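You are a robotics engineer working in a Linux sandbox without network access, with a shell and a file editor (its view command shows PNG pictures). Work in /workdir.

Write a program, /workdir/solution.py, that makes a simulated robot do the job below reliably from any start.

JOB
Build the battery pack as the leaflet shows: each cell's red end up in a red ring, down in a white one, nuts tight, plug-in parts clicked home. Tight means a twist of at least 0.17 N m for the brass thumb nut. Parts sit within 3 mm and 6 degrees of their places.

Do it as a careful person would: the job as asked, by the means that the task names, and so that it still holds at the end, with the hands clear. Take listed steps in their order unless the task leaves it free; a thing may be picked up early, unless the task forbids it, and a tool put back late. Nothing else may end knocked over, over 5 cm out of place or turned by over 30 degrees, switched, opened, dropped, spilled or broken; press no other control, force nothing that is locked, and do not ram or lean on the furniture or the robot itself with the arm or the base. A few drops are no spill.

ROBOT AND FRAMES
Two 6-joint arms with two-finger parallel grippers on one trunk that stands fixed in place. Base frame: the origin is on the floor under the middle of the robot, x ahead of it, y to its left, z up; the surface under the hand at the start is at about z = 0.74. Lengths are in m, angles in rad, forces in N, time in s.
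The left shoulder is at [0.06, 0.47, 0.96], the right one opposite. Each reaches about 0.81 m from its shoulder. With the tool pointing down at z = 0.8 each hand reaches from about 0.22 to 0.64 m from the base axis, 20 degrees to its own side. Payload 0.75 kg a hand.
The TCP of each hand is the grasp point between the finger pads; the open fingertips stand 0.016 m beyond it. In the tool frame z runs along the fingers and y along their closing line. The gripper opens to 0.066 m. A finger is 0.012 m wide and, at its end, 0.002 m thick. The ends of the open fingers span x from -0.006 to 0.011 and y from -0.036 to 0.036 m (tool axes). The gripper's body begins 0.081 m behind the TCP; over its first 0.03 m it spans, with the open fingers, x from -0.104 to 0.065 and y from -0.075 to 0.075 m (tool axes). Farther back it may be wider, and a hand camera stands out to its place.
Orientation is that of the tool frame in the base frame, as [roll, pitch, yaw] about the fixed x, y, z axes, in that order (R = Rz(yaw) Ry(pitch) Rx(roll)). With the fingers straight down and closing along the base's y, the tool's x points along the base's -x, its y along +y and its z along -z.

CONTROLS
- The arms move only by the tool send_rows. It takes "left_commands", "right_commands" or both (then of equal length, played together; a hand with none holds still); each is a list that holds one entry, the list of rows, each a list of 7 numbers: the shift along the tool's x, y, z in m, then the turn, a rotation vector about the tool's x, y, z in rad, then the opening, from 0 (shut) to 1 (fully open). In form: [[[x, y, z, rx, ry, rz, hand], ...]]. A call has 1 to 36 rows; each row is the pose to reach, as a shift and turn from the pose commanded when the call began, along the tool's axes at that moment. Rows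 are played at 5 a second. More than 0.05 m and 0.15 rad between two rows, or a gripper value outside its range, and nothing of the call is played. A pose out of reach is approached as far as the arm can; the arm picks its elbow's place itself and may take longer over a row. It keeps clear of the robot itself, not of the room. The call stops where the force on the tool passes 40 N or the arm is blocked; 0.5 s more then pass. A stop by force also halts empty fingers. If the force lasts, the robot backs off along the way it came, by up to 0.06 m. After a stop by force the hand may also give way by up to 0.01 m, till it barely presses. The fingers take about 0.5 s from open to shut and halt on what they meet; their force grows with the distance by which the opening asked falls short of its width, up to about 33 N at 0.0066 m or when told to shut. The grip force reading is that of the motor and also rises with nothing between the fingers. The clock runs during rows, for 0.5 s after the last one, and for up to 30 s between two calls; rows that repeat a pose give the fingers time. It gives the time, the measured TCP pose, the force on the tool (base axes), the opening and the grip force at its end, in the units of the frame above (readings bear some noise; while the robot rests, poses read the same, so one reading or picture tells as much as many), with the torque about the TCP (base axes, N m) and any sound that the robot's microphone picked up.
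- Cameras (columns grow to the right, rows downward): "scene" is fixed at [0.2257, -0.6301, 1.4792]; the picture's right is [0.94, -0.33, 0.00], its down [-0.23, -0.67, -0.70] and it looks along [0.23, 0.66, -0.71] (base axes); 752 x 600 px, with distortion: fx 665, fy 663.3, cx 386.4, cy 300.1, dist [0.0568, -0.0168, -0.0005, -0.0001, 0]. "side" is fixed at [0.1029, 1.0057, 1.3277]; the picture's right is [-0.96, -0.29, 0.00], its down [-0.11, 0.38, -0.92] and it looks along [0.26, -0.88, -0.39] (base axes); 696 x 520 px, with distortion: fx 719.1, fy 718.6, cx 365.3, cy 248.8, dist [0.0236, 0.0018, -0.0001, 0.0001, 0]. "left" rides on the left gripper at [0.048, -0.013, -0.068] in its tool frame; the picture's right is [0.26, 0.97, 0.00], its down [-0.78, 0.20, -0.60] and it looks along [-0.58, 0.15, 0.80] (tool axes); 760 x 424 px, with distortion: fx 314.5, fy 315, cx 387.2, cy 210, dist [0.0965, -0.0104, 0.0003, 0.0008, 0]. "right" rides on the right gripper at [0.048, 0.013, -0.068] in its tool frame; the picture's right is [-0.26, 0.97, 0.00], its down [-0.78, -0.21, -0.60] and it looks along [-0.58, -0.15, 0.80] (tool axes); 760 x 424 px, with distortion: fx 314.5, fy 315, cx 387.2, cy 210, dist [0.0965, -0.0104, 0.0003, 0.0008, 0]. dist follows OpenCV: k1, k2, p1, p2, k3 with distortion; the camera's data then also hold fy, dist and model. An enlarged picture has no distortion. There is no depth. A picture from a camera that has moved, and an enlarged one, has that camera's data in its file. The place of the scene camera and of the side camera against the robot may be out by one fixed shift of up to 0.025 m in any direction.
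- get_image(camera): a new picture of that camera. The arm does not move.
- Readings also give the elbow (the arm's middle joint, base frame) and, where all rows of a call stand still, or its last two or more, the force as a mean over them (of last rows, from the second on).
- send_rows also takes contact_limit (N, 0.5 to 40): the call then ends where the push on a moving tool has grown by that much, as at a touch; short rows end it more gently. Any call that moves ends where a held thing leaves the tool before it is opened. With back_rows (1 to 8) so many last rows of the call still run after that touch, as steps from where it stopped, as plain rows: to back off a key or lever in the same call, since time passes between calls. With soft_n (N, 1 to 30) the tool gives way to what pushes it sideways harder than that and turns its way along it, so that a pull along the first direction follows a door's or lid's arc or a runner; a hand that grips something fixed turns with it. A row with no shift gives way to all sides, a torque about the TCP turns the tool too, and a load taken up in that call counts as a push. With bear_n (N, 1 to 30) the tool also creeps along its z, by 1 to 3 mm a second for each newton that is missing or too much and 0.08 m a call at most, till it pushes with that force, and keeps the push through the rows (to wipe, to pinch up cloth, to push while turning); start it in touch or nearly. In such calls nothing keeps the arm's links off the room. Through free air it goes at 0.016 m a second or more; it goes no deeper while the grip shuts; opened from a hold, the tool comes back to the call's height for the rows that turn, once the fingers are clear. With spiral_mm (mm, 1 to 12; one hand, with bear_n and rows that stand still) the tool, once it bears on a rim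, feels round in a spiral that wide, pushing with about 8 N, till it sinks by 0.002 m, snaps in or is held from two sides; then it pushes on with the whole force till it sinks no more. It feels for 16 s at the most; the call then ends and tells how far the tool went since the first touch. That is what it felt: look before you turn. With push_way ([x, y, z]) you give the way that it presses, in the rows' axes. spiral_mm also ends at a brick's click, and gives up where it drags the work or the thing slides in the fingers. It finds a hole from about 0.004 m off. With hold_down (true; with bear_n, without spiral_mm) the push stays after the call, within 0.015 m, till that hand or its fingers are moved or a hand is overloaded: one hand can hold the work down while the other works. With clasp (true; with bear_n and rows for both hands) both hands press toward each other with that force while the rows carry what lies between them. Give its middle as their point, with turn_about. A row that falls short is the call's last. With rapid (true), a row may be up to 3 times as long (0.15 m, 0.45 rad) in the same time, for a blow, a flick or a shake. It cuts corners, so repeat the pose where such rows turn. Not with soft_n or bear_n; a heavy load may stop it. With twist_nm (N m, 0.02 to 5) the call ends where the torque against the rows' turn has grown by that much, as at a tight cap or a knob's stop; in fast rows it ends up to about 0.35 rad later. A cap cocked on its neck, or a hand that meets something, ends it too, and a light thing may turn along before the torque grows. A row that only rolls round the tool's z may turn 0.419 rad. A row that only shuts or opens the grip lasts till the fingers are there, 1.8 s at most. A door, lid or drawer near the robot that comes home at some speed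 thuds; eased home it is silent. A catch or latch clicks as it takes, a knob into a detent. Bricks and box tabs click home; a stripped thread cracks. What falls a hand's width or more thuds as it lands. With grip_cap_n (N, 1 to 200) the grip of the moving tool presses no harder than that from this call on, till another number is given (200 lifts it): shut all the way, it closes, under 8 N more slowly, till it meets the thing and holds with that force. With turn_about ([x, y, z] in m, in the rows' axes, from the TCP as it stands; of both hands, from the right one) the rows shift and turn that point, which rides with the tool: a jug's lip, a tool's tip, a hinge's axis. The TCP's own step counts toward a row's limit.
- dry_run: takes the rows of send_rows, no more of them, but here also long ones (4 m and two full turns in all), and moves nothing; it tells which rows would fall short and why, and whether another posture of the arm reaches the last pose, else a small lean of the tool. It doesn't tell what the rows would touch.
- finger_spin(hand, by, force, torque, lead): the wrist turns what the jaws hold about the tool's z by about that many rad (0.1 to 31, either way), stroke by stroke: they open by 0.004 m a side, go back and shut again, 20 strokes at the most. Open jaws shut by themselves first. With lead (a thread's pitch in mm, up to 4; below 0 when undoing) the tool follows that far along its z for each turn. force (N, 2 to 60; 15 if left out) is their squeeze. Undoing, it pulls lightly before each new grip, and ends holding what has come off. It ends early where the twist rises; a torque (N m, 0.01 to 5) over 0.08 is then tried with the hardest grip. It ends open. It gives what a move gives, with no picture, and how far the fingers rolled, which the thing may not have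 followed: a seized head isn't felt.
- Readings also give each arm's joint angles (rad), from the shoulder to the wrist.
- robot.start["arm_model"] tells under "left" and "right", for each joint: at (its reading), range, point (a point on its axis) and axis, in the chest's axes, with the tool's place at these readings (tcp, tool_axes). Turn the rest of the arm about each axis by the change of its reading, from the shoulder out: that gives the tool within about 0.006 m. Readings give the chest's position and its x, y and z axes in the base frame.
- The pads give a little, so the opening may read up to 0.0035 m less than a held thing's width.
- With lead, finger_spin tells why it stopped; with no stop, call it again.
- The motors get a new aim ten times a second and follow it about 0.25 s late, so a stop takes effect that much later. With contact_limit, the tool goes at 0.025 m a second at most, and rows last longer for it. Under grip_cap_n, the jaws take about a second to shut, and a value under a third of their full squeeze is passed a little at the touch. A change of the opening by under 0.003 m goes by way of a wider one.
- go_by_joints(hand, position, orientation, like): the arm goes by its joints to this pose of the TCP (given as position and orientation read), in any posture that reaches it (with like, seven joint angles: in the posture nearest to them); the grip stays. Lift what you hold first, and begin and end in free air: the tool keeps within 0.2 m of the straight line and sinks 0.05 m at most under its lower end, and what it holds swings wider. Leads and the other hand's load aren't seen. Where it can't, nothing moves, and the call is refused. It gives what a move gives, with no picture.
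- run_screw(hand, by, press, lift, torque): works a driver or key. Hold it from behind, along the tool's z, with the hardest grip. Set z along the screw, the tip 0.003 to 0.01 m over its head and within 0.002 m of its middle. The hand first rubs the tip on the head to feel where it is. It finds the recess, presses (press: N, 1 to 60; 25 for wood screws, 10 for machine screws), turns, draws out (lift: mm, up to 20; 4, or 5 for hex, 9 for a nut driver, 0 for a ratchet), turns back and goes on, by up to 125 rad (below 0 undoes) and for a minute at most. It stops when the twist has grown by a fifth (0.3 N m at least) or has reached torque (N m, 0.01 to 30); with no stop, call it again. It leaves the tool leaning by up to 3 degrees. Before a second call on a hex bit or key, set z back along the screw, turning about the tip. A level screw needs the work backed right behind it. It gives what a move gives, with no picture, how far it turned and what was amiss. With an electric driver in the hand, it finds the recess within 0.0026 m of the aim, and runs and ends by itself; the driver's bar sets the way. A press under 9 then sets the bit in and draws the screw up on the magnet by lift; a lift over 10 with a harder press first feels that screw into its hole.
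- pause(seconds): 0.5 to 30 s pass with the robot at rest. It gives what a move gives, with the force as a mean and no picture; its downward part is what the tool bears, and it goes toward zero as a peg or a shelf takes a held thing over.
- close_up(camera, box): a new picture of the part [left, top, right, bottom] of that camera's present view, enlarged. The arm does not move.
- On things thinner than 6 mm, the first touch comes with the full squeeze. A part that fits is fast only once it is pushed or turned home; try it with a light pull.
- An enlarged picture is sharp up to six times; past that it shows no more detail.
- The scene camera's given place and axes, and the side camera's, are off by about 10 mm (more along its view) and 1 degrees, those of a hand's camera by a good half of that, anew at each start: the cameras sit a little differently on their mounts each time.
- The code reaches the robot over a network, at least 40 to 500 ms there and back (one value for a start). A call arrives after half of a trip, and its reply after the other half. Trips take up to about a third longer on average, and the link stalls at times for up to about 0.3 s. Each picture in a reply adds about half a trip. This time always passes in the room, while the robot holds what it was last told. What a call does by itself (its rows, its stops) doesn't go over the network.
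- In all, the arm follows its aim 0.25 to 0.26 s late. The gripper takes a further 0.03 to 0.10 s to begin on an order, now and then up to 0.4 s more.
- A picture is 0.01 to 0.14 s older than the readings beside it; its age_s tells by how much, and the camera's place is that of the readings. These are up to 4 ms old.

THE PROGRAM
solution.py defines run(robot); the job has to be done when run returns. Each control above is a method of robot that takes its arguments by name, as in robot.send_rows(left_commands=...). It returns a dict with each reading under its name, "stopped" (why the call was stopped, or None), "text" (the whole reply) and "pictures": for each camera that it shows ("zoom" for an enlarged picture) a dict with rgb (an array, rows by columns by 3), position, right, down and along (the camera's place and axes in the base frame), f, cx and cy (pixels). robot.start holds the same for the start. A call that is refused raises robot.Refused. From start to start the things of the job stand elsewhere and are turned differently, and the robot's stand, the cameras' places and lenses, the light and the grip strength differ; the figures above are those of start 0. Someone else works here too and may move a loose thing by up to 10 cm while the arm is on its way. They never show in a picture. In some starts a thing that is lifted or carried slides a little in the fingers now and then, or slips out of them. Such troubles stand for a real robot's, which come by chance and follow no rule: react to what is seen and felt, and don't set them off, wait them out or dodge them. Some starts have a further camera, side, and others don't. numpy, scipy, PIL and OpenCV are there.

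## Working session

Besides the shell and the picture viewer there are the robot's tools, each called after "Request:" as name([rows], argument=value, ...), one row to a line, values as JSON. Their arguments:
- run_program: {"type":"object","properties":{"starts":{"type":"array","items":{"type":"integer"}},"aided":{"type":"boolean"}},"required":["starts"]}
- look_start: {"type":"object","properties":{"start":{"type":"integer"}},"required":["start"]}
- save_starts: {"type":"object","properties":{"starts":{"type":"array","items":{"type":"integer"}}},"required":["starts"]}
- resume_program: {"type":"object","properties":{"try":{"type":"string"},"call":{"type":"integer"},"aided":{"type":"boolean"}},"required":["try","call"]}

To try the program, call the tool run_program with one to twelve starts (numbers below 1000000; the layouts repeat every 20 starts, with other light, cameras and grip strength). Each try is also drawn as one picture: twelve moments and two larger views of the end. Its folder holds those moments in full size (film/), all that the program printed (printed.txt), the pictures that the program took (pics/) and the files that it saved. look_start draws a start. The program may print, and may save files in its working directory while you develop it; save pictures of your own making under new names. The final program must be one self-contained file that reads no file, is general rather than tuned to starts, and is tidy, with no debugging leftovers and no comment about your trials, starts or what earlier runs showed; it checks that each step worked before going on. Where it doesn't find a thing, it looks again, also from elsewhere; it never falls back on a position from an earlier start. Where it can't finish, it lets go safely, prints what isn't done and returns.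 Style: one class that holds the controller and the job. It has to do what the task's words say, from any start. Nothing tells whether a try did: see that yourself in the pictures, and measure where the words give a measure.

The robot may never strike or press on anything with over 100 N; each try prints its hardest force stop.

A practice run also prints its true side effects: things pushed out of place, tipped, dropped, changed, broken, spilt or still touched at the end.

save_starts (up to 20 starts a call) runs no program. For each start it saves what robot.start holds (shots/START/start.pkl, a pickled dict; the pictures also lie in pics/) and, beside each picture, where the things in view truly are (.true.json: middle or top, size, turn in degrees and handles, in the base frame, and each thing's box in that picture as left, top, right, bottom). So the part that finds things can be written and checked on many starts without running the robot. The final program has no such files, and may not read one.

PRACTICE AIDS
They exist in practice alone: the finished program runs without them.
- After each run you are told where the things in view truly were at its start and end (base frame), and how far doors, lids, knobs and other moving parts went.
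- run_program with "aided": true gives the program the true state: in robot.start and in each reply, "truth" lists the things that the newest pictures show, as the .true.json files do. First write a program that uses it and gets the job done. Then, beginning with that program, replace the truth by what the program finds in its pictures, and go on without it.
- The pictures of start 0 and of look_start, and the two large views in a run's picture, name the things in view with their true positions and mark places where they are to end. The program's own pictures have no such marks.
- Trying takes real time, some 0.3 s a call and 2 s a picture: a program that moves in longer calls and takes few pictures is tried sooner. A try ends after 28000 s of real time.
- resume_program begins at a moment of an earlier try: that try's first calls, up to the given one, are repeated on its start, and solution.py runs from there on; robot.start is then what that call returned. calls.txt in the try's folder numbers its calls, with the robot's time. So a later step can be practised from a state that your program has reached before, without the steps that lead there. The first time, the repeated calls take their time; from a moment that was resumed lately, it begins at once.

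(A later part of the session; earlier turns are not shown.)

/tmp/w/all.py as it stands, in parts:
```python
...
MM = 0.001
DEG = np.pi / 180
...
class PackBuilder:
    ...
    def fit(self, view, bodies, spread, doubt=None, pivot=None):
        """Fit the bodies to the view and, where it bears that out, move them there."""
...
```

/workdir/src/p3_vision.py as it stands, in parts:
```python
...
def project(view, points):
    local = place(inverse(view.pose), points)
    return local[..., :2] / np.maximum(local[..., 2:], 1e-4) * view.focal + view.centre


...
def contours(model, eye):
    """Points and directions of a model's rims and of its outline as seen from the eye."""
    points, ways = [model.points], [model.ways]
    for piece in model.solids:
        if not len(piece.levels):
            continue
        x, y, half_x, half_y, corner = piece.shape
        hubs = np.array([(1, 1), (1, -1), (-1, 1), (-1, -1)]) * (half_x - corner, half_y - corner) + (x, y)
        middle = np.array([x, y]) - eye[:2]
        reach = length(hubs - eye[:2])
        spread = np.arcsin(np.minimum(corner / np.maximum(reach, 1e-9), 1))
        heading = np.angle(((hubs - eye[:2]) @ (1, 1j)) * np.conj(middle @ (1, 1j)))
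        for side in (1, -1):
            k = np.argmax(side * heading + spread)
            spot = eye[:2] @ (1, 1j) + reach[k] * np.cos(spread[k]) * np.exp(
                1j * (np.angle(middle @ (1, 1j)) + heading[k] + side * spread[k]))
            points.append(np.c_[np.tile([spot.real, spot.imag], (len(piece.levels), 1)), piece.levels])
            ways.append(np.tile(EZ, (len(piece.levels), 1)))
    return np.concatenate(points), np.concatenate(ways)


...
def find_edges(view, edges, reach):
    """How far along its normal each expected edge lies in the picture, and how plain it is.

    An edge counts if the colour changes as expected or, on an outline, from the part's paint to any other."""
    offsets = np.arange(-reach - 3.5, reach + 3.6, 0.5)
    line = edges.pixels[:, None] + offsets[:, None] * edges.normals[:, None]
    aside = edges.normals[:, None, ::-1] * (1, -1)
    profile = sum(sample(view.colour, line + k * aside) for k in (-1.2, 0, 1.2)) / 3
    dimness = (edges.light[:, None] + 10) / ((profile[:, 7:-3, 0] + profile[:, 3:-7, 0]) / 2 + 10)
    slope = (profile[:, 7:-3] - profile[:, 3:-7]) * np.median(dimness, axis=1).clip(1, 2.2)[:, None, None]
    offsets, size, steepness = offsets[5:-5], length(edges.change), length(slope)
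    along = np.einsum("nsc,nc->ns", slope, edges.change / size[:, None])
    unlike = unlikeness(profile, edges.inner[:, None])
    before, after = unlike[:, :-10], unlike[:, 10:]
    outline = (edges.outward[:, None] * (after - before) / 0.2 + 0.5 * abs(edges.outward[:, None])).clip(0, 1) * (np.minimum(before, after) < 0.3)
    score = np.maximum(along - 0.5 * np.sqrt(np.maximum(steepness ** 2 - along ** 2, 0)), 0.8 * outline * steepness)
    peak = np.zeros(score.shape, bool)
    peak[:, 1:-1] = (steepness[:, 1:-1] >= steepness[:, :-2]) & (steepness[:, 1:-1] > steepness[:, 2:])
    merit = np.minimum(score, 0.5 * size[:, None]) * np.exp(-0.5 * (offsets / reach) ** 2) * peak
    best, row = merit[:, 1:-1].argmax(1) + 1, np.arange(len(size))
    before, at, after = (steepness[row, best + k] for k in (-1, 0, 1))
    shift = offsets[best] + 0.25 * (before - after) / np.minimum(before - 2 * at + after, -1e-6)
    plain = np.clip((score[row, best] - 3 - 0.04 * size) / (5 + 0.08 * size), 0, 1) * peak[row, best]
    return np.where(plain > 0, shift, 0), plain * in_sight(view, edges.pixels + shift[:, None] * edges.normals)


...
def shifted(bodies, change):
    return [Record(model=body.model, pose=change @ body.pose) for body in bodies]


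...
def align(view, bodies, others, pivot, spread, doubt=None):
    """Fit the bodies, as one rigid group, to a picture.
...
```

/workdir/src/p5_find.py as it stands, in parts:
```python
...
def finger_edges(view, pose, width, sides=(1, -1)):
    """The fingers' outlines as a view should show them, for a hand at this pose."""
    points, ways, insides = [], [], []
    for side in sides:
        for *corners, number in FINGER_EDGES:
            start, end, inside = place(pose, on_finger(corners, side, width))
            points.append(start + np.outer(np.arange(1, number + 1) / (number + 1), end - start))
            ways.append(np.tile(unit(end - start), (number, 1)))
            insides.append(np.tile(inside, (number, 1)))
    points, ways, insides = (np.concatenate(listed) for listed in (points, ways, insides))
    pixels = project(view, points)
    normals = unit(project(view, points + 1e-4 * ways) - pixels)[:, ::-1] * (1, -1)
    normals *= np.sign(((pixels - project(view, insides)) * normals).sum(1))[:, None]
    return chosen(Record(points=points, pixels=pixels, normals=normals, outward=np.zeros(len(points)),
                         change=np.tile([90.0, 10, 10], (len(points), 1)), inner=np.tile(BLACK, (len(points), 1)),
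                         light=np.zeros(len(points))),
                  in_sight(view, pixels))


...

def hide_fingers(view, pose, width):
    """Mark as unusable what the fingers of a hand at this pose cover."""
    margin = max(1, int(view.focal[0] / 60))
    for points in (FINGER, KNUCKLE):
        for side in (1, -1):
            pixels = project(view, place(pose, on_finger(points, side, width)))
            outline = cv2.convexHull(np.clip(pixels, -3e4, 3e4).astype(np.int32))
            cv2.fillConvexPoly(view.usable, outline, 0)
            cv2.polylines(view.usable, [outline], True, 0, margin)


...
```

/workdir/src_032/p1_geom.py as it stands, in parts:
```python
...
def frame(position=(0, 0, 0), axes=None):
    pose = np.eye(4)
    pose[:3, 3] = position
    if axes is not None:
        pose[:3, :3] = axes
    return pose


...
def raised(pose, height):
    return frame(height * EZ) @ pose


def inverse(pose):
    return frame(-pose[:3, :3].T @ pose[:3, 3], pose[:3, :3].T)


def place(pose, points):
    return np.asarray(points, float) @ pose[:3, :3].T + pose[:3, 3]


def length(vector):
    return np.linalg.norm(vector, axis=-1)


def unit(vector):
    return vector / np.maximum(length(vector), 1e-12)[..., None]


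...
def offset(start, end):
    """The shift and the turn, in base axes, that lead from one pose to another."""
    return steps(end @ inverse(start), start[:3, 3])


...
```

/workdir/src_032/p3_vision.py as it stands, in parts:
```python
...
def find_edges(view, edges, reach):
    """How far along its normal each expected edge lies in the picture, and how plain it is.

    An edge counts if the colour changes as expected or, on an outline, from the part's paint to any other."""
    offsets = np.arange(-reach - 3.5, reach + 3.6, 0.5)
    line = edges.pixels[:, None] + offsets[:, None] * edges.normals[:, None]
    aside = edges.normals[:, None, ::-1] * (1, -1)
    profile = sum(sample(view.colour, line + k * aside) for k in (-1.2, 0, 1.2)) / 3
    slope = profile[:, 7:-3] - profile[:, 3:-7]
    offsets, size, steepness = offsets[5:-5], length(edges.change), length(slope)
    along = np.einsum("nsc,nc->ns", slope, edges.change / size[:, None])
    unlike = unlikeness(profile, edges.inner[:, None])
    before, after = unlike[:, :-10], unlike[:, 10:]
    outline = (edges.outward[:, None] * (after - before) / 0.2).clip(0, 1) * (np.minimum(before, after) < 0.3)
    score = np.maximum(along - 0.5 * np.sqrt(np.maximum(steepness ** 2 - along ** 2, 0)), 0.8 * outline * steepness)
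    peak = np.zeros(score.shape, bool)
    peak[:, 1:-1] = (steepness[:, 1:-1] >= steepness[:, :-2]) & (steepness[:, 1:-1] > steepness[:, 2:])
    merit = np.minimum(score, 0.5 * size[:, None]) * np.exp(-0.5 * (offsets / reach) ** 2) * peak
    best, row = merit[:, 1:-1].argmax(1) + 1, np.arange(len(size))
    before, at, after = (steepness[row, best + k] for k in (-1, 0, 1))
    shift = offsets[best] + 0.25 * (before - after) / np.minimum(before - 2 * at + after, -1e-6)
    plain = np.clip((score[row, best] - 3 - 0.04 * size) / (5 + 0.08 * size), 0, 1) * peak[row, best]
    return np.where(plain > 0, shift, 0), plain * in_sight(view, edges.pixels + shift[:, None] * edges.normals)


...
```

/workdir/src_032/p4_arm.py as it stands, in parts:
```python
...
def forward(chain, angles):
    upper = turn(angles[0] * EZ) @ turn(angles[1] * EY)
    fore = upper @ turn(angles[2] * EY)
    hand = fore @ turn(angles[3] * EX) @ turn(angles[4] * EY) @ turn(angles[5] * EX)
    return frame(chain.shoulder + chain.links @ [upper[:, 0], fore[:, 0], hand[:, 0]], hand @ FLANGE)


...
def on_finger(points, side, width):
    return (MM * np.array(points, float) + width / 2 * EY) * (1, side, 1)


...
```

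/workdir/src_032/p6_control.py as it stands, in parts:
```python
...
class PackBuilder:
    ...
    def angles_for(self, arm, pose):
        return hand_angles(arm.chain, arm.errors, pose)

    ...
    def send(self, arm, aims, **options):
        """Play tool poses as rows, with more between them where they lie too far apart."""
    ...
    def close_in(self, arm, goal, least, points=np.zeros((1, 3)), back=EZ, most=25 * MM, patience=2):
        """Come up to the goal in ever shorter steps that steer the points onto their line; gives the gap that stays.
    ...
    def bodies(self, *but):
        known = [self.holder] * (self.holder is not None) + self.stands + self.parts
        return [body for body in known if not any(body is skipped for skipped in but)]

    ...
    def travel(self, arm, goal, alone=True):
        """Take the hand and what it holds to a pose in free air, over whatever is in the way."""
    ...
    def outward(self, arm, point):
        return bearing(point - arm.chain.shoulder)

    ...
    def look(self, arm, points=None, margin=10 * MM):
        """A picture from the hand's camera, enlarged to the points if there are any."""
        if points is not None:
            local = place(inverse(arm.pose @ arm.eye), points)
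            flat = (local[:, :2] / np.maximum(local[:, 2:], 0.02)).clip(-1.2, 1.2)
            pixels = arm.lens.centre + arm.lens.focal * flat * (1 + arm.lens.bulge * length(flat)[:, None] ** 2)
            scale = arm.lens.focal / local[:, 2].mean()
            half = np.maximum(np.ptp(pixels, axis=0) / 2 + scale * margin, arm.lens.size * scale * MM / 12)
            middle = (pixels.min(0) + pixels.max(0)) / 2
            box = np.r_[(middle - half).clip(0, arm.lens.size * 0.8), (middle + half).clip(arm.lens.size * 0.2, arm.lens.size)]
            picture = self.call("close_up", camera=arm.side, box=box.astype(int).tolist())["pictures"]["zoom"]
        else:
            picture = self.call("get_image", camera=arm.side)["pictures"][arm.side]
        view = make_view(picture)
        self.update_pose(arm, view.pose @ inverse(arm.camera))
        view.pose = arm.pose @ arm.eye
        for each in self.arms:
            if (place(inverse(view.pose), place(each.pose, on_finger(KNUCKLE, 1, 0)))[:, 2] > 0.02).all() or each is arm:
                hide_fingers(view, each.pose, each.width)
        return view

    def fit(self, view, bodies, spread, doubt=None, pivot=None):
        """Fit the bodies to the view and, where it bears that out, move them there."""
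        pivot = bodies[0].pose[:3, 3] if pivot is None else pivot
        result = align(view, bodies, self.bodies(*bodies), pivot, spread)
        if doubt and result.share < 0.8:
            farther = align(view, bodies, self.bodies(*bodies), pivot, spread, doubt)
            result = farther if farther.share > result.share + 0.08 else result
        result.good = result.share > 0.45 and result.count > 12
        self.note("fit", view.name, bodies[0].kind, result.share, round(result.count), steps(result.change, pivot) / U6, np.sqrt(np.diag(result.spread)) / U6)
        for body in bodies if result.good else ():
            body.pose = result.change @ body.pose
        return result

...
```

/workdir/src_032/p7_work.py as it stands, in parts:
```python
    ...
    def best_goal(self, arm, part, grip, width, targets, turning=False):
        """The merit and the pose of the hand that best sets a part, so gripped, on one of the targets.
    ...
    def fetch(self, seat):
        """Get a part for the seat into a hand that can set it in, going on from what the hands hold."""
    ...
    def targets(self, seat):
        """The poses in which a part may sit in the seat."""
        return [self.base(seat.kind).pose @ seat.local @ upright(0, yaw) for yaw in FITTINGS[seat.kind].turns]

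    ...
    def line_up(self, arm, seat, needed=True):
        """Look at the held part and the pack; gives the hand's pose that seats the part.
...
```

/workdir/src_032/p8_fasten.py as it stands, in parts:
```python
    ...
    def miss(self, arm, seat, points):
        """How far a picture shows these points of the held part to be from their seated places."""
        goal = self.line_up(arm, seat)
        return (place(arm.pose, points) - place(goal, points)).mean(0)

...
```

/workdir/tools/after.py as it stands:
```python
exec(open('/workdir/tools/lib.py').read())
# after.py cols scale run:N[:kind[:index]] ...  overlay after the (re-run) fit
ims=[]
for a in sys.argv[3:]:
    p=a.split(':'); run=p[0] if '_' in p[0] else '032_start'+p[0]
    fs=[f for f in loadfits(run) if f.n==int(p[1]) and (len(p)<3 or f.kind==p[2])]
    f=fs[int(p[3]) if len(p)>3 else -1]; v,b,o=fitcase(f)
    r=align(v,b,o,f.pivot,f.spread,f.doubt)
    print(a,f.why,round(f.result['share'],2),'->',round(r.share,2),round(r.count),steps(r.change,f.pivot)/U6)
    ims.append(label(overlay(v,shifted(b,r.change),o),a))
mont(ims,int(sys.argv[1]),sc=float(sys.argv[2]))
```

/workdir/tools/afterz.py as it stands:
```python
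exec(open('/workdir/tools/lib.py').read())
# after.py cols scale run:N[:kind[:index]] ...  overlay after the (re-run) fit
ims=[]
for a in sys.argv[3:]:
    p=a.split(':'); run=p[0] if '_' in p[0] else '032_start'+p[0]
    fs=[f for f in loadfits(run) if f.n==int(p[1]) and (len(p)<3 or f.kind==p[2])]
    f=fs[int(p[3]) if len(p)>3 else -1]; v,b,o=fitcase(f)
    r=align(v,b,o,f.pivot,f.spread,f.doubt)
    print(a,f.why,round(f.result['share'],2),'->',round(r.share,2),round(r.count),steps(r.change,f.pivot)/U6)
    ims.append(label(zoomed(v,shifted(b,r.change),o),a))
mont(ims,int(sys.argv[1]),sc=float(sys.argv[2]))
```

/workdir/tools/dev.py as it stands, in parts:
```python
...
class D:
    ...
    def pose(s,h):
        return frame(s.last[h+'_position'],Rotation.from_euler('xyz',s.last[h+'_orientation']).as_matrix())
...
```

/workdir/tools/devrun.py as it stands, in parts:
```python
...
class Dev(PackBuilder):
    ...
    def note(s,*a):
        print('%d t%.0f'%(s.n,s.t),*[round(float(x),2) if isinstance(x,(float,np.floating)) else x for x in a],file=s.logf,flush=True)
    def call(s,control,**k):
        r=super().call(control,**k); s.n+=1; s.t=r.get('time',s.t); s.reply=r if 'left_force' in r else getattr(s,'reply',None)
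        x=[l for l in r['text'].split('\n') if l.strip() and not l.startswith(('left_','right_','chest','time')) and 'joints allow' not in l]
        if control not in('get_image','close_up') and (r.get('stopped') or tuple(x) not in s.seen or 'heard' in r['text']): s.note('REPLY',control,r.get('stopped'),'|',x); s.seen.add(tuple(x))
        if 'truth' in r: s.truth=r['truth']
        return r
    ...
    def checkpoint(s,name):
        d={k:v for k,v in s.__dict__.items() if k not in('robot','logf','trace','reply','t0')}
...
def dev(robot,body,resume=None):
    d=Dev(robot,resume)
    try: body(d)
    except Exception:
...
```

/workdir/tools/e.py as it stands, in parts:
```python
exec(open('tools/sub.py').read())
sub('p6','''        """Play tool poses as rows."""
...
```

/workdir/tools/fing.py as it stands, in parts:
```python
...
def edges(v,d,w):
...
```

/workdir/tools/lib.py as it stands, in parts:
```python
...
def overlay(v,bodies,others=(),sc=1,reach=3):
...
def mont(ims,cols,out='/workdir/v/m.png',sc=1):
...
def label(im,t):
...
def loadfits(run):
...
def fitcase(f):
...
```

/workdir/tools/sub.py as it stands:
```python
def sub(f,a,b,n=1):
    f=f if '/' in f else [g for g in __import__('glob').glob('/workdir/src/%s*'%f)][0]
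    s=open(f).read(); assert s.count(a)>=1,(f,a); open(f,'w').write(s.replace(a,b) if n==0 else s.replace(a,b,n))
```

```bash
cd /workdir; cat > tools/t.py <<'EOF'
exec(open('tools/sub.py').read())
sub('p3','''(edges.outward[:, None] * (after - before) / 0.2 + 0.5 * abs(edges.outward[:, None])).clip(0, 1) * (np.minimum(before, after) < 0.3)''','''(edges.outward[:, None] * (after - before) / 0.2).clip(0, 1) * (np.minimum(before, after) < 0.3)''')
EOF
python3 tools/t.py; grep -nE "fuse|entry|entered|grip " runs/032_start20/log.txt | sed -n '/SEAT fuse/,$p' | head -60 | cut -c1-170; python3 tools/afterz.py 4 1 20:1003:fuse:0 20:1062:fuse:0 20:1071:fuse:0 20:1087:fuse:0 20:1096:fuse:0 20:1128:fuse:0 20:1123:fuse:0 22:40:fuse
```

```text
1034:992 t2283 SEAT fuse [-36.    8.   10.3] 1.0
1035:992 t2283 hold fuse right -0.11 5.0 39.0 0.0 [ 0.  0. 17.]
1036:994 t2289 fit v0994 fuse 1.0 44 [-0.3 -0.5  0.8  0.  -0.  -2. ] [0.2 0.7 0.6 0.7 0.7 0.3]
1041:999 t2298 gripped fuse 4.0
1046:1004 t2308 fit v1003 fuse 0.49 29 [-0.   0.5  0.1  1.8  0.1 -0. ] [0.1 0.1 0.1 0.5 0.1 0.1]
1047:1004 t2308 grip [8.5 0.  7.9] [-34.6  -0.  -45.6]
1054:1009 t2315 fit v1008 fuse 0.85 50 [-0.   0.5  1.6 -2.  -0.1  0. ] [0.1 0.1 0.1 0.3 0.1 0.1]
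1055:1009 t2315 grip [7.6 0.  6.6] [-36.2  -0.  -44.4]
1059:1012 t2322 entry
1063:1015 t2326 entered 3.63
1068:1021 t2336 fit v1020 fuse 0.43 26 [-0.  -0.1 -0.8  0.5  0.  -0. ] [0.1 0.1 0.1 0.6 0.1 0.1]
1069:1021 t2336 fit v1020 fuse 0.52 19 [ 0.   0.1  3.8  6.   0.3 -0.1] [0.1 0.1 0.1 0.6 0.1 0.1]
1070:1021 t2336 grip [3.9 0.  4.4] [-31.4  -0.  -47.9]
1078:1027 t2345 fit v1026 fuse 0.46 24 [-0.  -0.9 -3.4 -5.8 -0.4  0.1] [0.1 0.  0.1 0.3 0.1 0.1]
1079:1027 t2345 grip [7.5 0.  6.3] [-36.1  -0.  -44.5]
1082:1029 t2350 entry
1089:1035 t2360 entered 4.86
1094:1041 t2370 fit v1040 fuse 0.44 26 [-0.   0.1 -1.3  0.   0.   0. ] [0.1 0.1 0.1 0.6 0.1 0.1]
1095:1041 t2370 fit v1040 fuse 0.62 17 [ 0.  -0.5  2.7 10.   0.6  0. ] [0.1 0.1 0.2 0.8 0.1 0.1]
1096:1041 t2370 grip [4. 0. 5.] [-27.8  -0.  -50.1]
1103:1046 t2378 fit v1045 fuse 0.28 10 [ 0.   0.8  5.6  2.   0.1 -0. ] [0.1 0.1 0.3 0.6 0.1 0.1]
1104:1046 t2378 fit v1045 fuse 0.69 38 [ -0.   -0.6  -3.3 -11.   -0.8   0.1] [0.1 0.  0.1 0.3 0.1 0.1]
1105:1046 t2378 grip [8.  0.  6.7] [-36.9  -0.  -43.8]
1111:1051 t2388 entry
1118:1057 t2397 entered 2.61
1123:1063 t2407 fit v1062 fuse 0.44 25 [ 0.   0.  -1.   0.5  0.   0. ] [0.1 0.1 0.1 0.6 0.1 0.1]
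1124:1063 t2407 fit v1062 fuse 0.44 25 [ 0.   0.  -1.1  0.6  0.   0. ] [0.1 0.1 0.1 0.7 0.1 0.1]
1125:1063 t2407 TROUBLE the fuse is not seen in the fingers
1127:1067 t2418 SEAT fuse [-36.    8.   10.3] 1.0
1132:1072 t2438 fit v1071 fuse 0.46 26 [ 0.  -0.3 -0.6  1.1  0.1 -0. ] [0.1 0.1 0.1 0.5 0.1 0.1]
1133:1072 t2438 grip [8.3 0.  7.1] [-36.   -0.  -44.5]
1139:1076 t2443 fit v1075 fuse 0.78 47 [-0.   0.2  0.5 -0.7 -0.  -0. ] [0.1 0.1 0.1 0.3 0.1 0.1]
1140:1076 t2443 grip [8.  0.  6.7] [-36.6  -0.  -44.1]
1144:1079 t2450 entry
1148:1082 t2455 entered 4.18
1153:1088 t2465 fit v1087 fuse 0.45 25 [ 0.  -0.1 -1.   0.4  0.   0. ] [0.1 0.1 0.1 0.6 0.1 0.1]
1154:1088 t2465 fit v1087 fuse 0.45 25 [ 0.  -0.1 -1.1  0.6  0.   0. ] [0.1 0.1 0.1 0.7 0.1 0.1]
1155:1088 t2465 TROUBLE the fuse is not seen in the fingers
1157:1092 t2475 SEAT fuse [-36.    8.   10.3] 1.0
1162:1097 t2494 fit v1096 fuse 0.44 26 [ 0.  -0.3 -0.6  0.6  0.  -0. ] [0.1 0.1 0.1 0.6 0.1 0.1]
1163:1097 t2494 fit v1096 fuse 0.44 26 [ 0.  -0.3 -0.6  0.8  0.1 -0. ] [0.1 0.1 0.1 0.6 0.1 0.1]
1164:1097 t2494 TROUBLE the fuse is not seen in the fingers
1166:1101 t2504 SEAT fuse [-36.    8.   10.3] 1.0
1171:1106 t2525 fit v1105 fuse 0.49 28 [ 0.  -0.4 -0.6  0.4  0.  -0. ] [0.1 0.1 0.1 0.5 0.1 0.1]
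1172:1106 t2525 grip [8.6 0.  7. ] [-36.3  -0.  -44.3]
1178:1110 t2530 fit v1109 fuse 0.81 38 [ 0.   0.   0.5 -0.5 -0.   0. ] [0.1 0.1 0.1 0.3 0.1 0.1]
1179:1110 t2530 grip [8.3 0.  6.5] [-36.7  -0.  -44. ]
1185:1115 t2540 entry
1189:1118 t2545 entered 3.51
1194:1124 t2555 fit v1123 fuse 0.43 24 [-0.   0.1 -0.6  0.7  0.  -0. ] [0.1 0.1 0.1 0.6 0.1 0.1]
1195:1124 t2555 fit v1123 fuse 0.66 17 [ 0.  -0.6  3.5 10.4  0.7  0. ] [0.1 0.1 0.2 0.8 0.1 0.1]
1196:1124 t2555 grip [4.3 0.  4.7] [-28.1  -0.  -49.9]
1203:1129 t2562 fit v1128 fuse 0.29 8 [ 0.   0.7  4.8  2.   0.1 -0. ] [0.1 0.1 0.3 1.  0.1 0.1]
1204:1129 t2562 fit v1128 fuse 0.32 9 [ 0.   0.7  4.8  2.9  0.2 -0. ] [0.1 0.1 0.3 0.9 0.1 0.1]
1205:1129 t2562 TROUBLE the fuse is not seen in the fingers
1207:1134 t2575 SEAT fuse [-36.    8.   10.3] 1.0
1212:1139 t2595 fit v1138 fuse 0.63 13 [ 0.  -0.3  0.3 -1.2 -0.1  0. ] [0.1 0.1 0.2 1.4 0.1 0.1]
1213:1139 t2595 grip [4.7 0.  4.2] [-29.2  -0.  -49.3]
1219:1143 t2600 fit v1142 fuse 0.43 10 [-0.  -0.  -0.2  2.8  0.2 -0.1] [0.1 0.1 0.1 0.9 0.1 0.1]
1220:1143 t2600 fit v1142 fuse 0.57 12 [ 0.  -0.8 -0.6  8.3  0.5 -0.2] [0.1 0.1 0.2 0.7 0.1 0.1]
20:1003:fuse:0 check_grip 0.49 -> 0.58 33 [-0.02  0.12  0.38  4.83  0.32  0.  ]
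20:1062:fuse:0 check_grip 0.44 -> 0.43 24 [ 0.    0.03 -1.06  0.48  0.03  0.  ]
20:1071:fuse:0 check_grip 0.46 -> 0.5 28 [ 0.01 -0.27 -0.57  1.2   0.09 -0.02]
20:1087:fuse:0 check_grip 0.45 -> 0.43 23 [ 0.01 -0.07 -1.09  0.51  0.03  0.  ]
20:1096:fuse:0 check_grip 0.44 -> 0.44 26 [ 0.01 -0.3  -0.65  0.63  0.04 -0.01]
20:1128:fuse:0 check_grip 0.29 -> 0.36 10 [ 0.03  0.6   4.44  3.7   0.26 -0.05]
20:1123:fuse:0 check_grip 0.43 -> 0.44 24 [-0.01  0.13 -0.58  0.57  0.04 -0.  ]
22:40:fuse survey 0.21 -> 0.22 29 [ 0.83  0.28 -0.01 -0.05  0.06  3.47]
```

View /workdir/v/m.png

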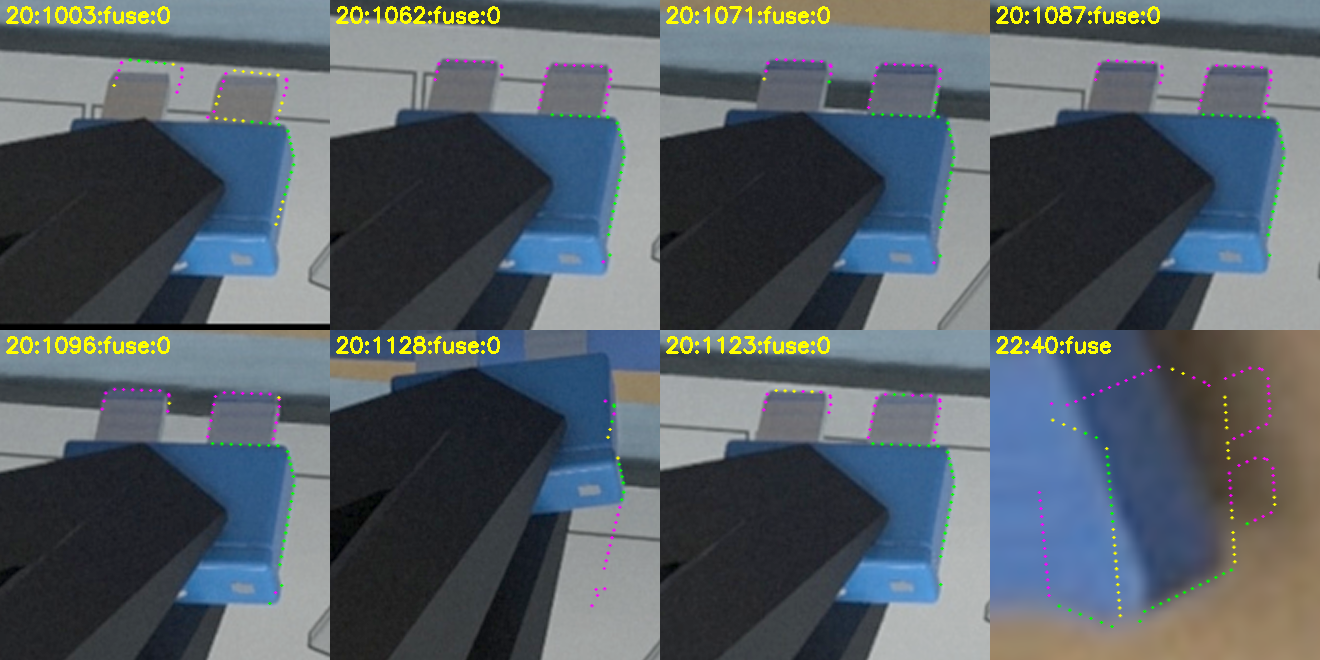

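```bash
cd /workdir; sed -n '1049,1118p' runs/032_start20/log.txt | grep -E "step|entry|entered|base" | cut -c1-150; echo; grep -A40 "SEAT fuse" runs/03[01]_start4/log.txt runs/029_start4/log.txt | grep -E "step|entry|entered|snap|hold" | cut -c1-170 | tail -24
```

```text
1006 t2313   step right 8.9 [ 1.   0.4 -1.1  0.1  0.3  0.1] [0.7, 0.1, 2.6]
1008 t2315 base v1008 0.74 122 [-0.2  0.6  0.2  0.   0.  -0. ] [0.2 0.1 0.2 0.1 0.1 0.1]
1009 t2315 base v1009 0.99 113 [ 0. -0. -0.  0.  0. -0.] [0.  0.1 0.1 0.1 0.1 0.1]
1010 t2318   step right 6.03 [ 1.9 -1.6  6.5 -1.7  0.9  0.1] [2.7, 1.5, 3.8]
1011 t2320   step right 3.56 [ 1.4  0.3  4.5 -1.1  0.7  0.8] [1.5, 1.6, 3.1]
1012 t2322   step right 2.5 [-0.4  0.4 -0.1 -0.8  1.3  0.5] [7.3, 6.6, 5.6]
1012 t2322 entry
1013 t2323   step right 2.5 [-0.4  0.4  3.9 -0.8  1.3  0.5] [-2.8, -1.3, 3.0]
1014 t2325   step right 2.5 [-0.2  0.4  3.8 -0.5  1.2  0.8] [-7.9, -7.1, 4.0]
1015 t2326   step right 2.5 [-0.2  0.6  3.6 -0.7  1.1  0.8] [-6.5, -4.3, 6.5]
1015 t2326 entered 3.63
1020 t2336 base v1020 0.78 129 [-0.2  0.2  0.1  0.   0.   0.1] [0.2 0.1 0.2 0.1 0.1 0.1]
1021 t2336 base v1021 0.99 97 [0.  0.1 0.  0.  0.  0.1] [0.  0.2 0.1 0.1 0.1 0.1]
1022 t2340   step right 10.0 [ 0.5  0.8 11.   0.2 -0.9 -0.1] [-14.8, -11.2, -1.3]
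1023 t2342   step right 10.0 [-1.5  2.   2.6  0.1  0.2  0.4] [-13.6, -9.9, 0.6]
1024 t2344   step right 2.57 [-1.6 -0.2 -6.7 -0.2  0.6  0.2] [-12.7, -9.6, 1.3]
1026 t2345 base v1026 0.74 134 [-0.3  0.6  0.2  0.   0.  -0. ] [0.2 0.1 0.2 0.1 0.1 0.1]
1027 t2345 base v1027 0.98 123 [ 0.  0. -0.  0.  0. -0.] [0.  0.1 0.1 0.1 0.1 0.1]
1028 t2349   step right 2.0 [-0.3 -0.5  5.1 -3.7  1.1  0.6] [2.8, 3.0, 1.9]
1029 t2350   step right 2.83 [ 0.2  0.3  6.7 -2.8  1.2  1. ] [-0.5, -0.1, 0.8]
1029 t2350 entry
1030 t2352   step right 5.91 [-0.2  0.6 10.3 -2.3  1.4  1.1] [-8.5, -5.6, 1.3]
1031 t2353   step right 5.64 [ 1.3  0.7  7.8 -1.6  1.5  1.4] [-1.3, -1.1, 2.9]
1032 t2355   step right 4.28 [-0.3  1.9  5.9 -1.4  1.6  1.5] [3.3, 2.3, 4.6]
1033 t2357   step right 3.26 [-0.1  2.2  4.9 -0.7  1.8  1.5] [2.8, 2.6, 8.3]
1034 t2358   step right 2.67 [ 0.7  2.7  5.  -0.   1.7  1.3] [-2.3, -1.2, 8.0]
1035 t2360   step right 2.74 [ 0.6  2.2  4.9 -0.6  1.3  1.3] [-4.3, -0.9, 9.8]
1035 t2360 entered 4.86
1040 t2370 base v1040 0.79 130 [-0.1  0.1  0.1  0.   0.   0.1] [0.2 0.1 0.2 0.1 0.1 0.1]
1041 t2370 base v1041 0.99 83 [0.  0.1 0.  0.  0.  0.1] [0.  0.1 0.1 0.1 0.1 0.1]
1042 t2375   step right 10.0 [ 1.2  1.4 13.3  0.3 -0.5  0.1] [-15.5, -12.9, -1.3]
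1043 t2376   step right 10.0 [-1.9 -0.   0.1  0.1  0.2  0.3] [-0.9, -1.0, 2.2]
1045 t2378 base v1045 0.71 111 [-0.2  0.6  0.2  0.   0.  -0. ] [0.2 0.1 0.2 0.1 0.1 0.1]
1046 t2378 base v1046 0.95 117 [ 0. -0.  0.  0.  0. -0.] [0.  0.1 0.1 0.1 0.1 0.1]
1047 t2382   step right 4.1 [ 0.8 -2.  17.5 -7.3  1.7  0.7] [-4.7, -3.2, -3.4]
1048 t2384   step right 9.64 [-0.8 -0.2  4.1 -0.2 -0.1  0.2] [16.1, 11.7, -2.1]
1049 t2385   step right 2.5 [-1.5  0.8  1.5  0.2 -0.1 -0.3] [6.5, 6.0, 2.4]
1050 t2387   step right 2.0 [-1.4  0.8  1.5  0.2 -0.1 -0.3] [-9.7, -5.6, 1.2]
1051 t2388   step right 2.0 [-1.5  0.9  1.5  0.3 -0.1 -0.1] [-6.3, -2.9, 1.4]
1051 t2388 entry
1052 t2390   step right 3.05 [-1.5  0.9  5.4  0.3 -0.1 -0.1] [-1.4, -1.0, 2.1]
1053 t2391   step right 2.99 [-1.5  1.3  5.3  0.4 -0.1  0.1] [-4.3, -2.2, 2.8]
1054 t2393   step right 2.89 [-1.3  1.7  3.7  0.6 -0.2 -0.1] [2.5, 1.7, 6.8]
1055 t2394   step right 2.5 [-1.2  1.7  3.7  0.7 -0.3  0.2] [1.0, -0.6, 8.6]
1056 t2396   step right 2.5 [-0.9  1.7  3.4  0.7 -0.2 -0.2] [1.1, 1.8, 8.9]
1057 t2397   step right 2.5 [-0.8  1.7  2.6  0.7 -0.2 -0.2] [-4.6, -3.5, 9.3]
1057 t2397 entered 2.61
```

```bash
cd /workdir; cat > tools/t.py <<'EOF'
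exec(open('tools/sub.py').read())
sub('p3','''    outline = (edges.outward[:, None] * (after - before) / 0.2).clip(0, 1) * (np.minimum(before, after) < 0.3)
''','''    grey = abs(edges.outward) * (length(edges.inner[:, 1:]) < 15)
    outline = (edges.outward[:, None] * (after - before) / 0.2 + 0.6 * grey[:, None]).clip(0, 1) * (np.minimum(before, after) < 0.3)
''')
sub('p5','''def hide_fingers(view, pose, width):
    """Mark as unusable what the fingers of a hand at this pose cover."""''','''def hide_fingers(view, pose, width, sides):
    """Mark as unusable what these fingers of a hand at this pose cover."""''')
sub('p5','''        for side in (1, -1):
            pixels = project(view, place(pose, on_finger(points, side, width)))''','''        for side in sides:
            pixels = project(view, place(pose, on_finger(points, side, width)))''')
sub('p6','''        for each in self.arms:
            if (place(inverse(view.pose), place(each.pose, on_finger(KNUCKLE, 1, 0)))[:, 2] > 0.02).all() or each is arm:
                hide_fingers(view, each.pose, each.width)
        return view
''','''        hide_fingers(view, arm.pose, arm.width, (1, -1))
        other = self.other(arm)
        if (place(inverse(view.pose) @ other.pose, on_finger(KNUCKLE, 1, 0))[:, 2] > 0.02).all():
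            beside = place(inverse(other.pose), view.pose[:3, 3])[1]
            hide_fingers(view, other.pose, other.width, [side for side in (1, -1) if side * beside > 0.04 or not other.held])
        return view
''')
sub('p6','''        if doubt and result.share < 0.8:
            farther = align(view, bodies, self.bodies(*bodies), pivot, spread, doubt)
            result = farther if farther.share > result.share + 0.08 else result
        result.good = result.share > 0.45 and result.count > 12
''','''        if doubt and result.share < 0.8:
            farther = align(view, bodies, self.bodies(*bodies), pivot, spread, doubt)
            result = farther if farther.count > 1.15 * result.count else result
        result.good = result.share > least and result.count > 12
''')
sub('p6','def fit(self, view, bodies, spread, doubt=None, pivot=None):','def fit(self, view, bodies, spread, doubt=None, pivot=None, least=0.45):')
EOF
python3 tools/t.py; python3 tools/reg.py b a | grep -E "fuse|holder|plate|grid|cell"; ls runs/028_start4/cp*; grep -E "CHECKPOINT|resumed" runs/028_start4/log.txt runs/029_start4/log.txt
```

```text
('cell', '<genexpr>')      min 0.37(0.37) med 0.55(0.55) null max 0.16(0.16) moved 0.0 
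('cell', 'check_grip')     min 0.53(0.53) med 0.78(0.78) null max 0.44(0.44) moved 0.0 
('cell', 'inspect')        min 0.67(0.67) med 0.77(0.77) null max 0.44(0.44) moved 0.0 
('cell', 'locate')         min 0.67(0.67) med 0.78(0.78) null max 0.68(0.68) moved 0.0 
('cell', 'survey')         min 0.76(0.76) med 0.85(0.85) null max 0.81(0.81) moved 0.0 
('fuse', 'check_grip')     min 0.32(0.32) med 0.57(0.51) null max 0.27(0.27) moved 0.0 20:1087:1.7 20:1071:1.0
('fuse', 'locate')         min 1.00(1.00) med 1.00(1.00) null max 0.00(0.00) moved 0.0 
('fuse', 'survey')         min 0.34(0.22) med 0.59(0.58) null max 0.33(0.26) moved 0.0 22:40:2.4
('grid', 'check_grip')     min 0.93(0.80) med 0.96(0.93) null max 0.95(0.94) moved 0.0 
('grid', 'inspect')        min 0.69(0.69) med 0.83(0.83) null max 0.54(0.53) moved 0.0 
('grid', 'line_up')        min 0.51(0.51) med 0.77(0.77) null max 0.41(0.41) moved 0.0 
('grid', 'locate')         min 1.00(0.95) med 1.00(1.00) null max 0.64(0.64) moved 0.0 
('grid', 'survey')         min 0.84(0.84) med 0.86(0.86) null max 0.88(0.88) moved 0.0 
('holder+', 'inspect')     min 0.62(0.60) med 0.83(0.82) null max 0.28(0.28) moved 0.0 
('holder+', 'line_up')     min 0.43(0.43) med 0.79(0.79) null max 0.34(0.34) moved 0.0 
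('holder+', 'side_view')   min 0.68(0.68) med 0.71(0.71) null max 0.27(0.27) moved 0.0 
('holder+', 'sight_nut')   min 0.38(0.38) med 0.59(0.59) null max 0.44(0.44) moved 0.0 
('plate', 'check_grip')    min 0.43(0.43) med 0.55(0.54) null max 0.35(0.35) moved 0.0 
('plate', 'inspect')       min 0.62(0.62) med 0.82(0.82) null max 0.60(0.60) moved 0.0 
('plate', 'locate')        min 0.02(0.02) med 0.97(0.97) null max 0.99(0.99) moved 0.0 
('plate', 'survey')        min 0.91(0.91) med 0.97(0.97) null max 0.98(0.98) moved 0.0 
runs/028_start4/cp_end.pkl
runs/028_start4/cp_held14.pkl
runs/028_start4/cp_held15.pkl
runs/028_start4/cp_seat14.pkl
runs/028_start4/log.txt:522 t906 resumed /workdir/runs/018_start4/cp_seat11.pkl
runs/028_start4/log.txt:530 t919 CHECKPOINT held14 time 918.6 real 20 cpu 1
runs/028_start4/log.txt:552 t949 CHECKPOINT seat14 time 948.9 real 120 cpu 8
runs/028_start4/log.txt:560 t963 CHECKPOINT held15 time 962.8 real 139 cpu 8
runs/028_start4/log.txt:575 t995 CHECKPOINT end time 994.6 real 189 cpu 10
runs/029_start4/log.txt:552 t949 resumed /workdir/runs/028_start4/cp_seat14.pkl
runs/029_start4/log.txt:554 t952 CHECKPOINT end time 952.2 real 4 cpu 1
```

```bash
cd /workdir; cat > solution.py <<'EOF'
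exec(open('/workdir/tools/devrun.py').read())
def body(d):
    seat=d.seats[15]; arm=d.fetch(seat); fit=FITTINGS['fuse']; part=arm.held
    goal=d.best_goal(arm,part,arm.grip,arm.held_width,d.targets(seat))[1]
    d.travel(arm,raised(goal,32*MM)); goal=d.line_up(arm,seat); points=place(arm.grip,fit.points)
    d.close_in(arm,raised(goal,19*MM),10*MM,points); goal=d.line_up(arm,seat)
    d.checkpoint('hover')
    aim=frame(MM*np.array([1.5,1.5,0]))@goal
    d.close_in(arm,raised(aim,6*MM),2.5*MM,points)
    pos=lambda:(place(arm.pose,points)-place(goal,points)).mean(0)/MM
    d.note('before',pos(),offset(goal,arm.pose)[3:]/DEG)
    way=unit((inverse(arm.tool)@forward(arm.chain,d.angles_for(arm,raised(arm.pose,-5*MM))))[:3,3])
    r=d.send(arm,[arm.sent]*2,bear_n=12,spiral_mm=4,push_way=way.tolist())
    d.note('after',pos(),offset(goal,arm.pose)[3:]/DEG,r['text'])
    r=d.call('pause',seconds=1); d.note('paused',pos(),r['right_force'])
    d.note('miss',d.miss(arm,seat,points)/MM)
def run(robot): dev(robot,body,'/workdir/runs/028_start4/cp_seat14.pkl')
EOF
```

```text
(no output)
```

Request:
resume_program(try="028_start4", call=552)

```text
start 4: the program ran to its end; ended at 987 s after 26 calls; force stops 0; side effects: pack fuse is still touched; picture: runs/036_start4/film.png
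truly, at the start (base frame, m): teal lithium cell middle [0.375, 0.245, 0.757], turned 90.0 degrees; teal lithium cell middle [0.375, 0.195, 0.757], turned 90.0 degrees; teal lithium cell middle [0.375, 0.145, 0.757], turned 90.0 degrees; teal lithium cell middle [0.375, 0.095, 0.757], turned 90.0 degrees; teal lithium cell middle [0.475, 0.245, 0.757], turned 90.0 degrees; teal lithium cell middle [0.475, 0.195, 0.757], turned 90.0 degrees; teal lithium cell middle [0.475, 0.145, 0.757], turned 90.0 degrees; teal lithium cell middle [0.475, 0.095, 0.757], turned 90.0 degrees; cell spacer grid middle [0.365, -0.272, 0.769], turned -90.0 degrees; copper contact plate middle [0.585, 0.225, 0.756], turned -90.0 degrees; copper contact plate middle [0.585, 0.14, 0.756], turned -90.0 degrees; battery pack cover middle [0.46, -0.272, 0.767], turned -90.0 degrees; brass thumb nut middle [0.555, 0.078, 0.754], turned 90.0 degrees; brass thumb nut middle [0.61, 0.078, 0.754], turned 90.0 degrees; green temperature probe middle [0.57, -0.262, 0.772], turned -90.0 degrees; blue blade fuse middle [0.57, -0.21, 0.761], turned -90.0 degrees
truly, at the end (base frame, m): teal lithium cell middle [0.488, -0.067, 0.791], turned 134.0 degrees; teal lithium cell middle [0.488, -0.033, 0.791], turned 148.0 degrees; teal lithium cell middle [0.488, -0.006, 0.791], turned -44.0 degrees; teal lithium cell middle [0.522, -0.006, 0.791], turned 151.0 degrees; teal lithium cell middle [0.488, -0.093, 0.791], turned 179.0 degrees; teal lithium cell middle [0.522, -0.093, 0.791], turned -29.0 degrees; teal lithium cell middle [0.522, -0.067, 0.791], turned 136.0 degrees; teal lithium cell middle [0.522, -0.032, 0.791], turned -46.0 degrees; cell spacer grid middle [0.505, -0.05, 0.821], turned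 90.0 degrees; copper contact plate middle [0.505, -0.08, 0.831], turned 91.0 degrees; copper contact plate middle [0.506, -0.02, 0.831], turned -90.0 degrees; battery pack cover middle [0.506, -0.049, 0.847], turned -90.0 degrees; brass thumb nut middle [0.555, 0.078, 0.754], turned 90.0 degrees; brass thumb nut middle [0.61, 0.078, 0.754], turned 90.0 degrees; green temperature probe middle [0.57, -0.262, 0.772], turned -90.0 degrees; blue blade fuse middle [0.514, -0.013, 0.858], turned -90.0 degrees
RuntimeError: the fuse is not seen in the fingers
```

```bash
cd /workdir; cut -c1-330 runs/036_start4/log.txt | grep -vE "^(left|right|chest)" | tail -50
```

```text
557 t956   step right 6.42 [ 1.8  0.6  5.9  0.1 -0.4  0.3] [-3.3, -0.5, 3.7]
558 t958   step right 5.85 [ 1.1  0.4 -0.8  0.  -0.2  0.2] [-4.1, -0.5, 3.6]
559 t959 gripped fuse 4.3
563 t968 pack v0563 0.78 274 [ 0.   0.5  0.4  0.1  0.2 -0.1] [0.2 0.1 0.2 0.2 0.1 0.1]
563 t968 base v0563 0.86 155 [ 0.2  0.  -0.2  0.  -0.   0.1] [0.2 0.1 0.2 0.1 0.1 0.1]
564 t968 pack v0564 0.92 134 [-0.2  0.   0.2 -0.   0.2  0.1] [0.  0.1 0.1 0.1 0.2 0.1]
564 t968 base v0564 0.92 130 [ 0. -0.  0. -0.  0. -0.] [0.  0.1 0.1 0.1 0.1 0.1]
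564 t968 fit v0563 fuse 0.92 38 [-0.  -0.3  1.3  0.1 -0.  -0. ] [0.1 0.1 0.1 0.3 0.1 0.1]
564 t968 grip [ 9.3 -0.   6.4] [-33.6   0.  -46.4]
565 t970   step right 11.15 [ 2.5 -0.3 13.   0.6 -0.1 -0.4] [-0.8, -0.7, 2.8]
566 t971   step right 10.0 [-1.5 -3.  -3.6 -0.4  0.8  0.1] [1.5, 0.6, 4.0]
568 t972 pack v0568 0.78 261 [ 0.1 -0.2  0.2  0.   0.2 -0.1] [0.2 0.1 0.2 0.1 0.1 0.1]
568 t972 base v0568 0.84 164 [ 0.3  0.  -0.2  0.  -0.   0.1] [0.2 0.  0.2 0.1 0.1 0.1]
569 t972 pack v0569 0.93 178 [-0.2 -0.   0.   0.1  0.1  0.1] [0.  0.1 0.1 0.1 0.1 0.1]
569 t972 base v0569 0.92 151 [ 0.   0.2 -0.  -0.   0.  -0. ] [0.  0.2 0.1 0.1 0.1 0.1]
569 t972 fit v0568 fuse 0.63 26 [ 0.   0.   0.3 -0.  -0.  -0. ] [0.1 0.1 0.1 0.4 0.1 0.1]
569 t972 grip [ 9.1 -0.   6.2] [-33.6   0.  -46.4]
569 t972 CHECKPOINT hover time 972.0 real 43 cpu 4
570 t974   step right 5.18 [-1.  -1.7  5.1 -0.1  0.1  0.2] [-2.1, -2.1, 2.5]
571 t976   step right 2.79 [-1.1  0.2  3.2 -0.1 -0.1 -0.1] [-3.0, -1.9, 2.7]
572 t977   step right 2.5 [-0.1  1.6  1.1  0.6 -0.3 -0.3] [3.9, 2.1, 3.4]
573 t978   step right 2.0 [ 0.2  1.7  0.7  0.7 -0.3 -0.2] [-7.2, -5.9, 3.2]
573 t978 before [1.7 3.2 6.7] [ 0.7 -0.3 -0.2]
574 t983 REPLY send_rows stopped in row 2 (right hand): it sank and bears again, or is held from two sides; the commanded pose is now the measured one | ['the right tool went since the first touch: [-0.0007, -0.0009, -0.0061]', 'heard: snap', 'stopped in row 2 (right hand): it sank and bears again, or is held from two sides; the
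574 t983 after [1.3 2.6 0.5] [ 0.8 -0.5  0. ] time: 983.1
the right tool went since the first touch: [-0.0007, -0.0009, -0.0061]
heard: snap
stopped in row 2 (right hand): it sank and bears again, or is held from two sides; the commanded pose is now the measured one
575 t985 paused [1.3 2.6 0.6] [7.1, 3.9, 2.1]
577 t986 pack v0577 0.72 206 [ 0.4  0.9  0.6 -0.2  0.3  0.1] [0.2 0.1 0.2 0.1 0.1 0.1]
577 t986 base v0577 0.82 159 [ 0.2 -0.  -0.2 -0.  -0.  -0. ] [0.2 0.1 0.2 0.1 0.1 0.1]
578 t986 pack v0578 0.92 180 [ 0.1 -0.3  0.2 -0.3  0.1 -0.2] [0.  0.1 0.1 0.1 0.1 0.1]
578 t986 base v0578 0.89 130 [-0.   0.3 -0.  -0.1 -0.  -0. ] [0.  0.2 0.1 0.1 0.1 0.1]
578 t986 fit v0577 fuse 0.8 12 [-0.   0.1 -0.5  0.9 -0.   0. ] [0.1 0.1 0.1 0.5 0.1 0.1]
578 t986 fit v0577 fuse 0.8 12 [-0.   0.1 -0.5  1.1 -0.   0. ] [0.1 0.1 0.1 0.6 0.1 0.1]
578 t986 Traceback (most recent call last):
  File "<string>", line 58, in dev
  File "solution.py", line 16, in body
    d.note('miss',d.miss(arm,seat,points)/MM)
                  ~~~~~~^^^^^^^^^^^^^^^^^
  File "all.py", line 1534, in miss
    goal = self.line_up(arm, seat)
  File "all.py", line 1468, in line_up
    self.check_grip(arm, side, (2, 0.1, 2), (0.1, 1.5, 0.1))
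    ~~~~~~~~~~~~~~~^^^^^^^^^^^^^^^^^^^^^^^^^^^^^^^^^^^^^^^^^
  File "all.py", line 1291, in check_grip
    raise RuntimeError(f"the {part.kind} is not seen in the fingers")
RuntimeError: the fuse is not seen in the fingers

578 t986 CHECKPOINT end time 985.7 real 80 cpu 5
```

```bash
cd /workdir; cat > tools/t.py <<'EOF'
exec(open('/workdir/tools/lib.py').read())
ims=[]
for f in loadfits('036_start4'):
    if (f.n in(568,577) and f.kind in('fuse','cover')) or (f.n in (569,578) and f.kind=='cover'):
        v,b,o=fitcase(f); bb=shifted(b,f.result['change'])
        if f.kind=='fuse' and f.doubt is not None: continue
        ims.append(label(overlay(v,bb,o),'%d %s'%(f.n,f.kind)))
mont(ims,2,sc=0.9)
EOF
python3 tools/t.py
```

```text
(no output)
```

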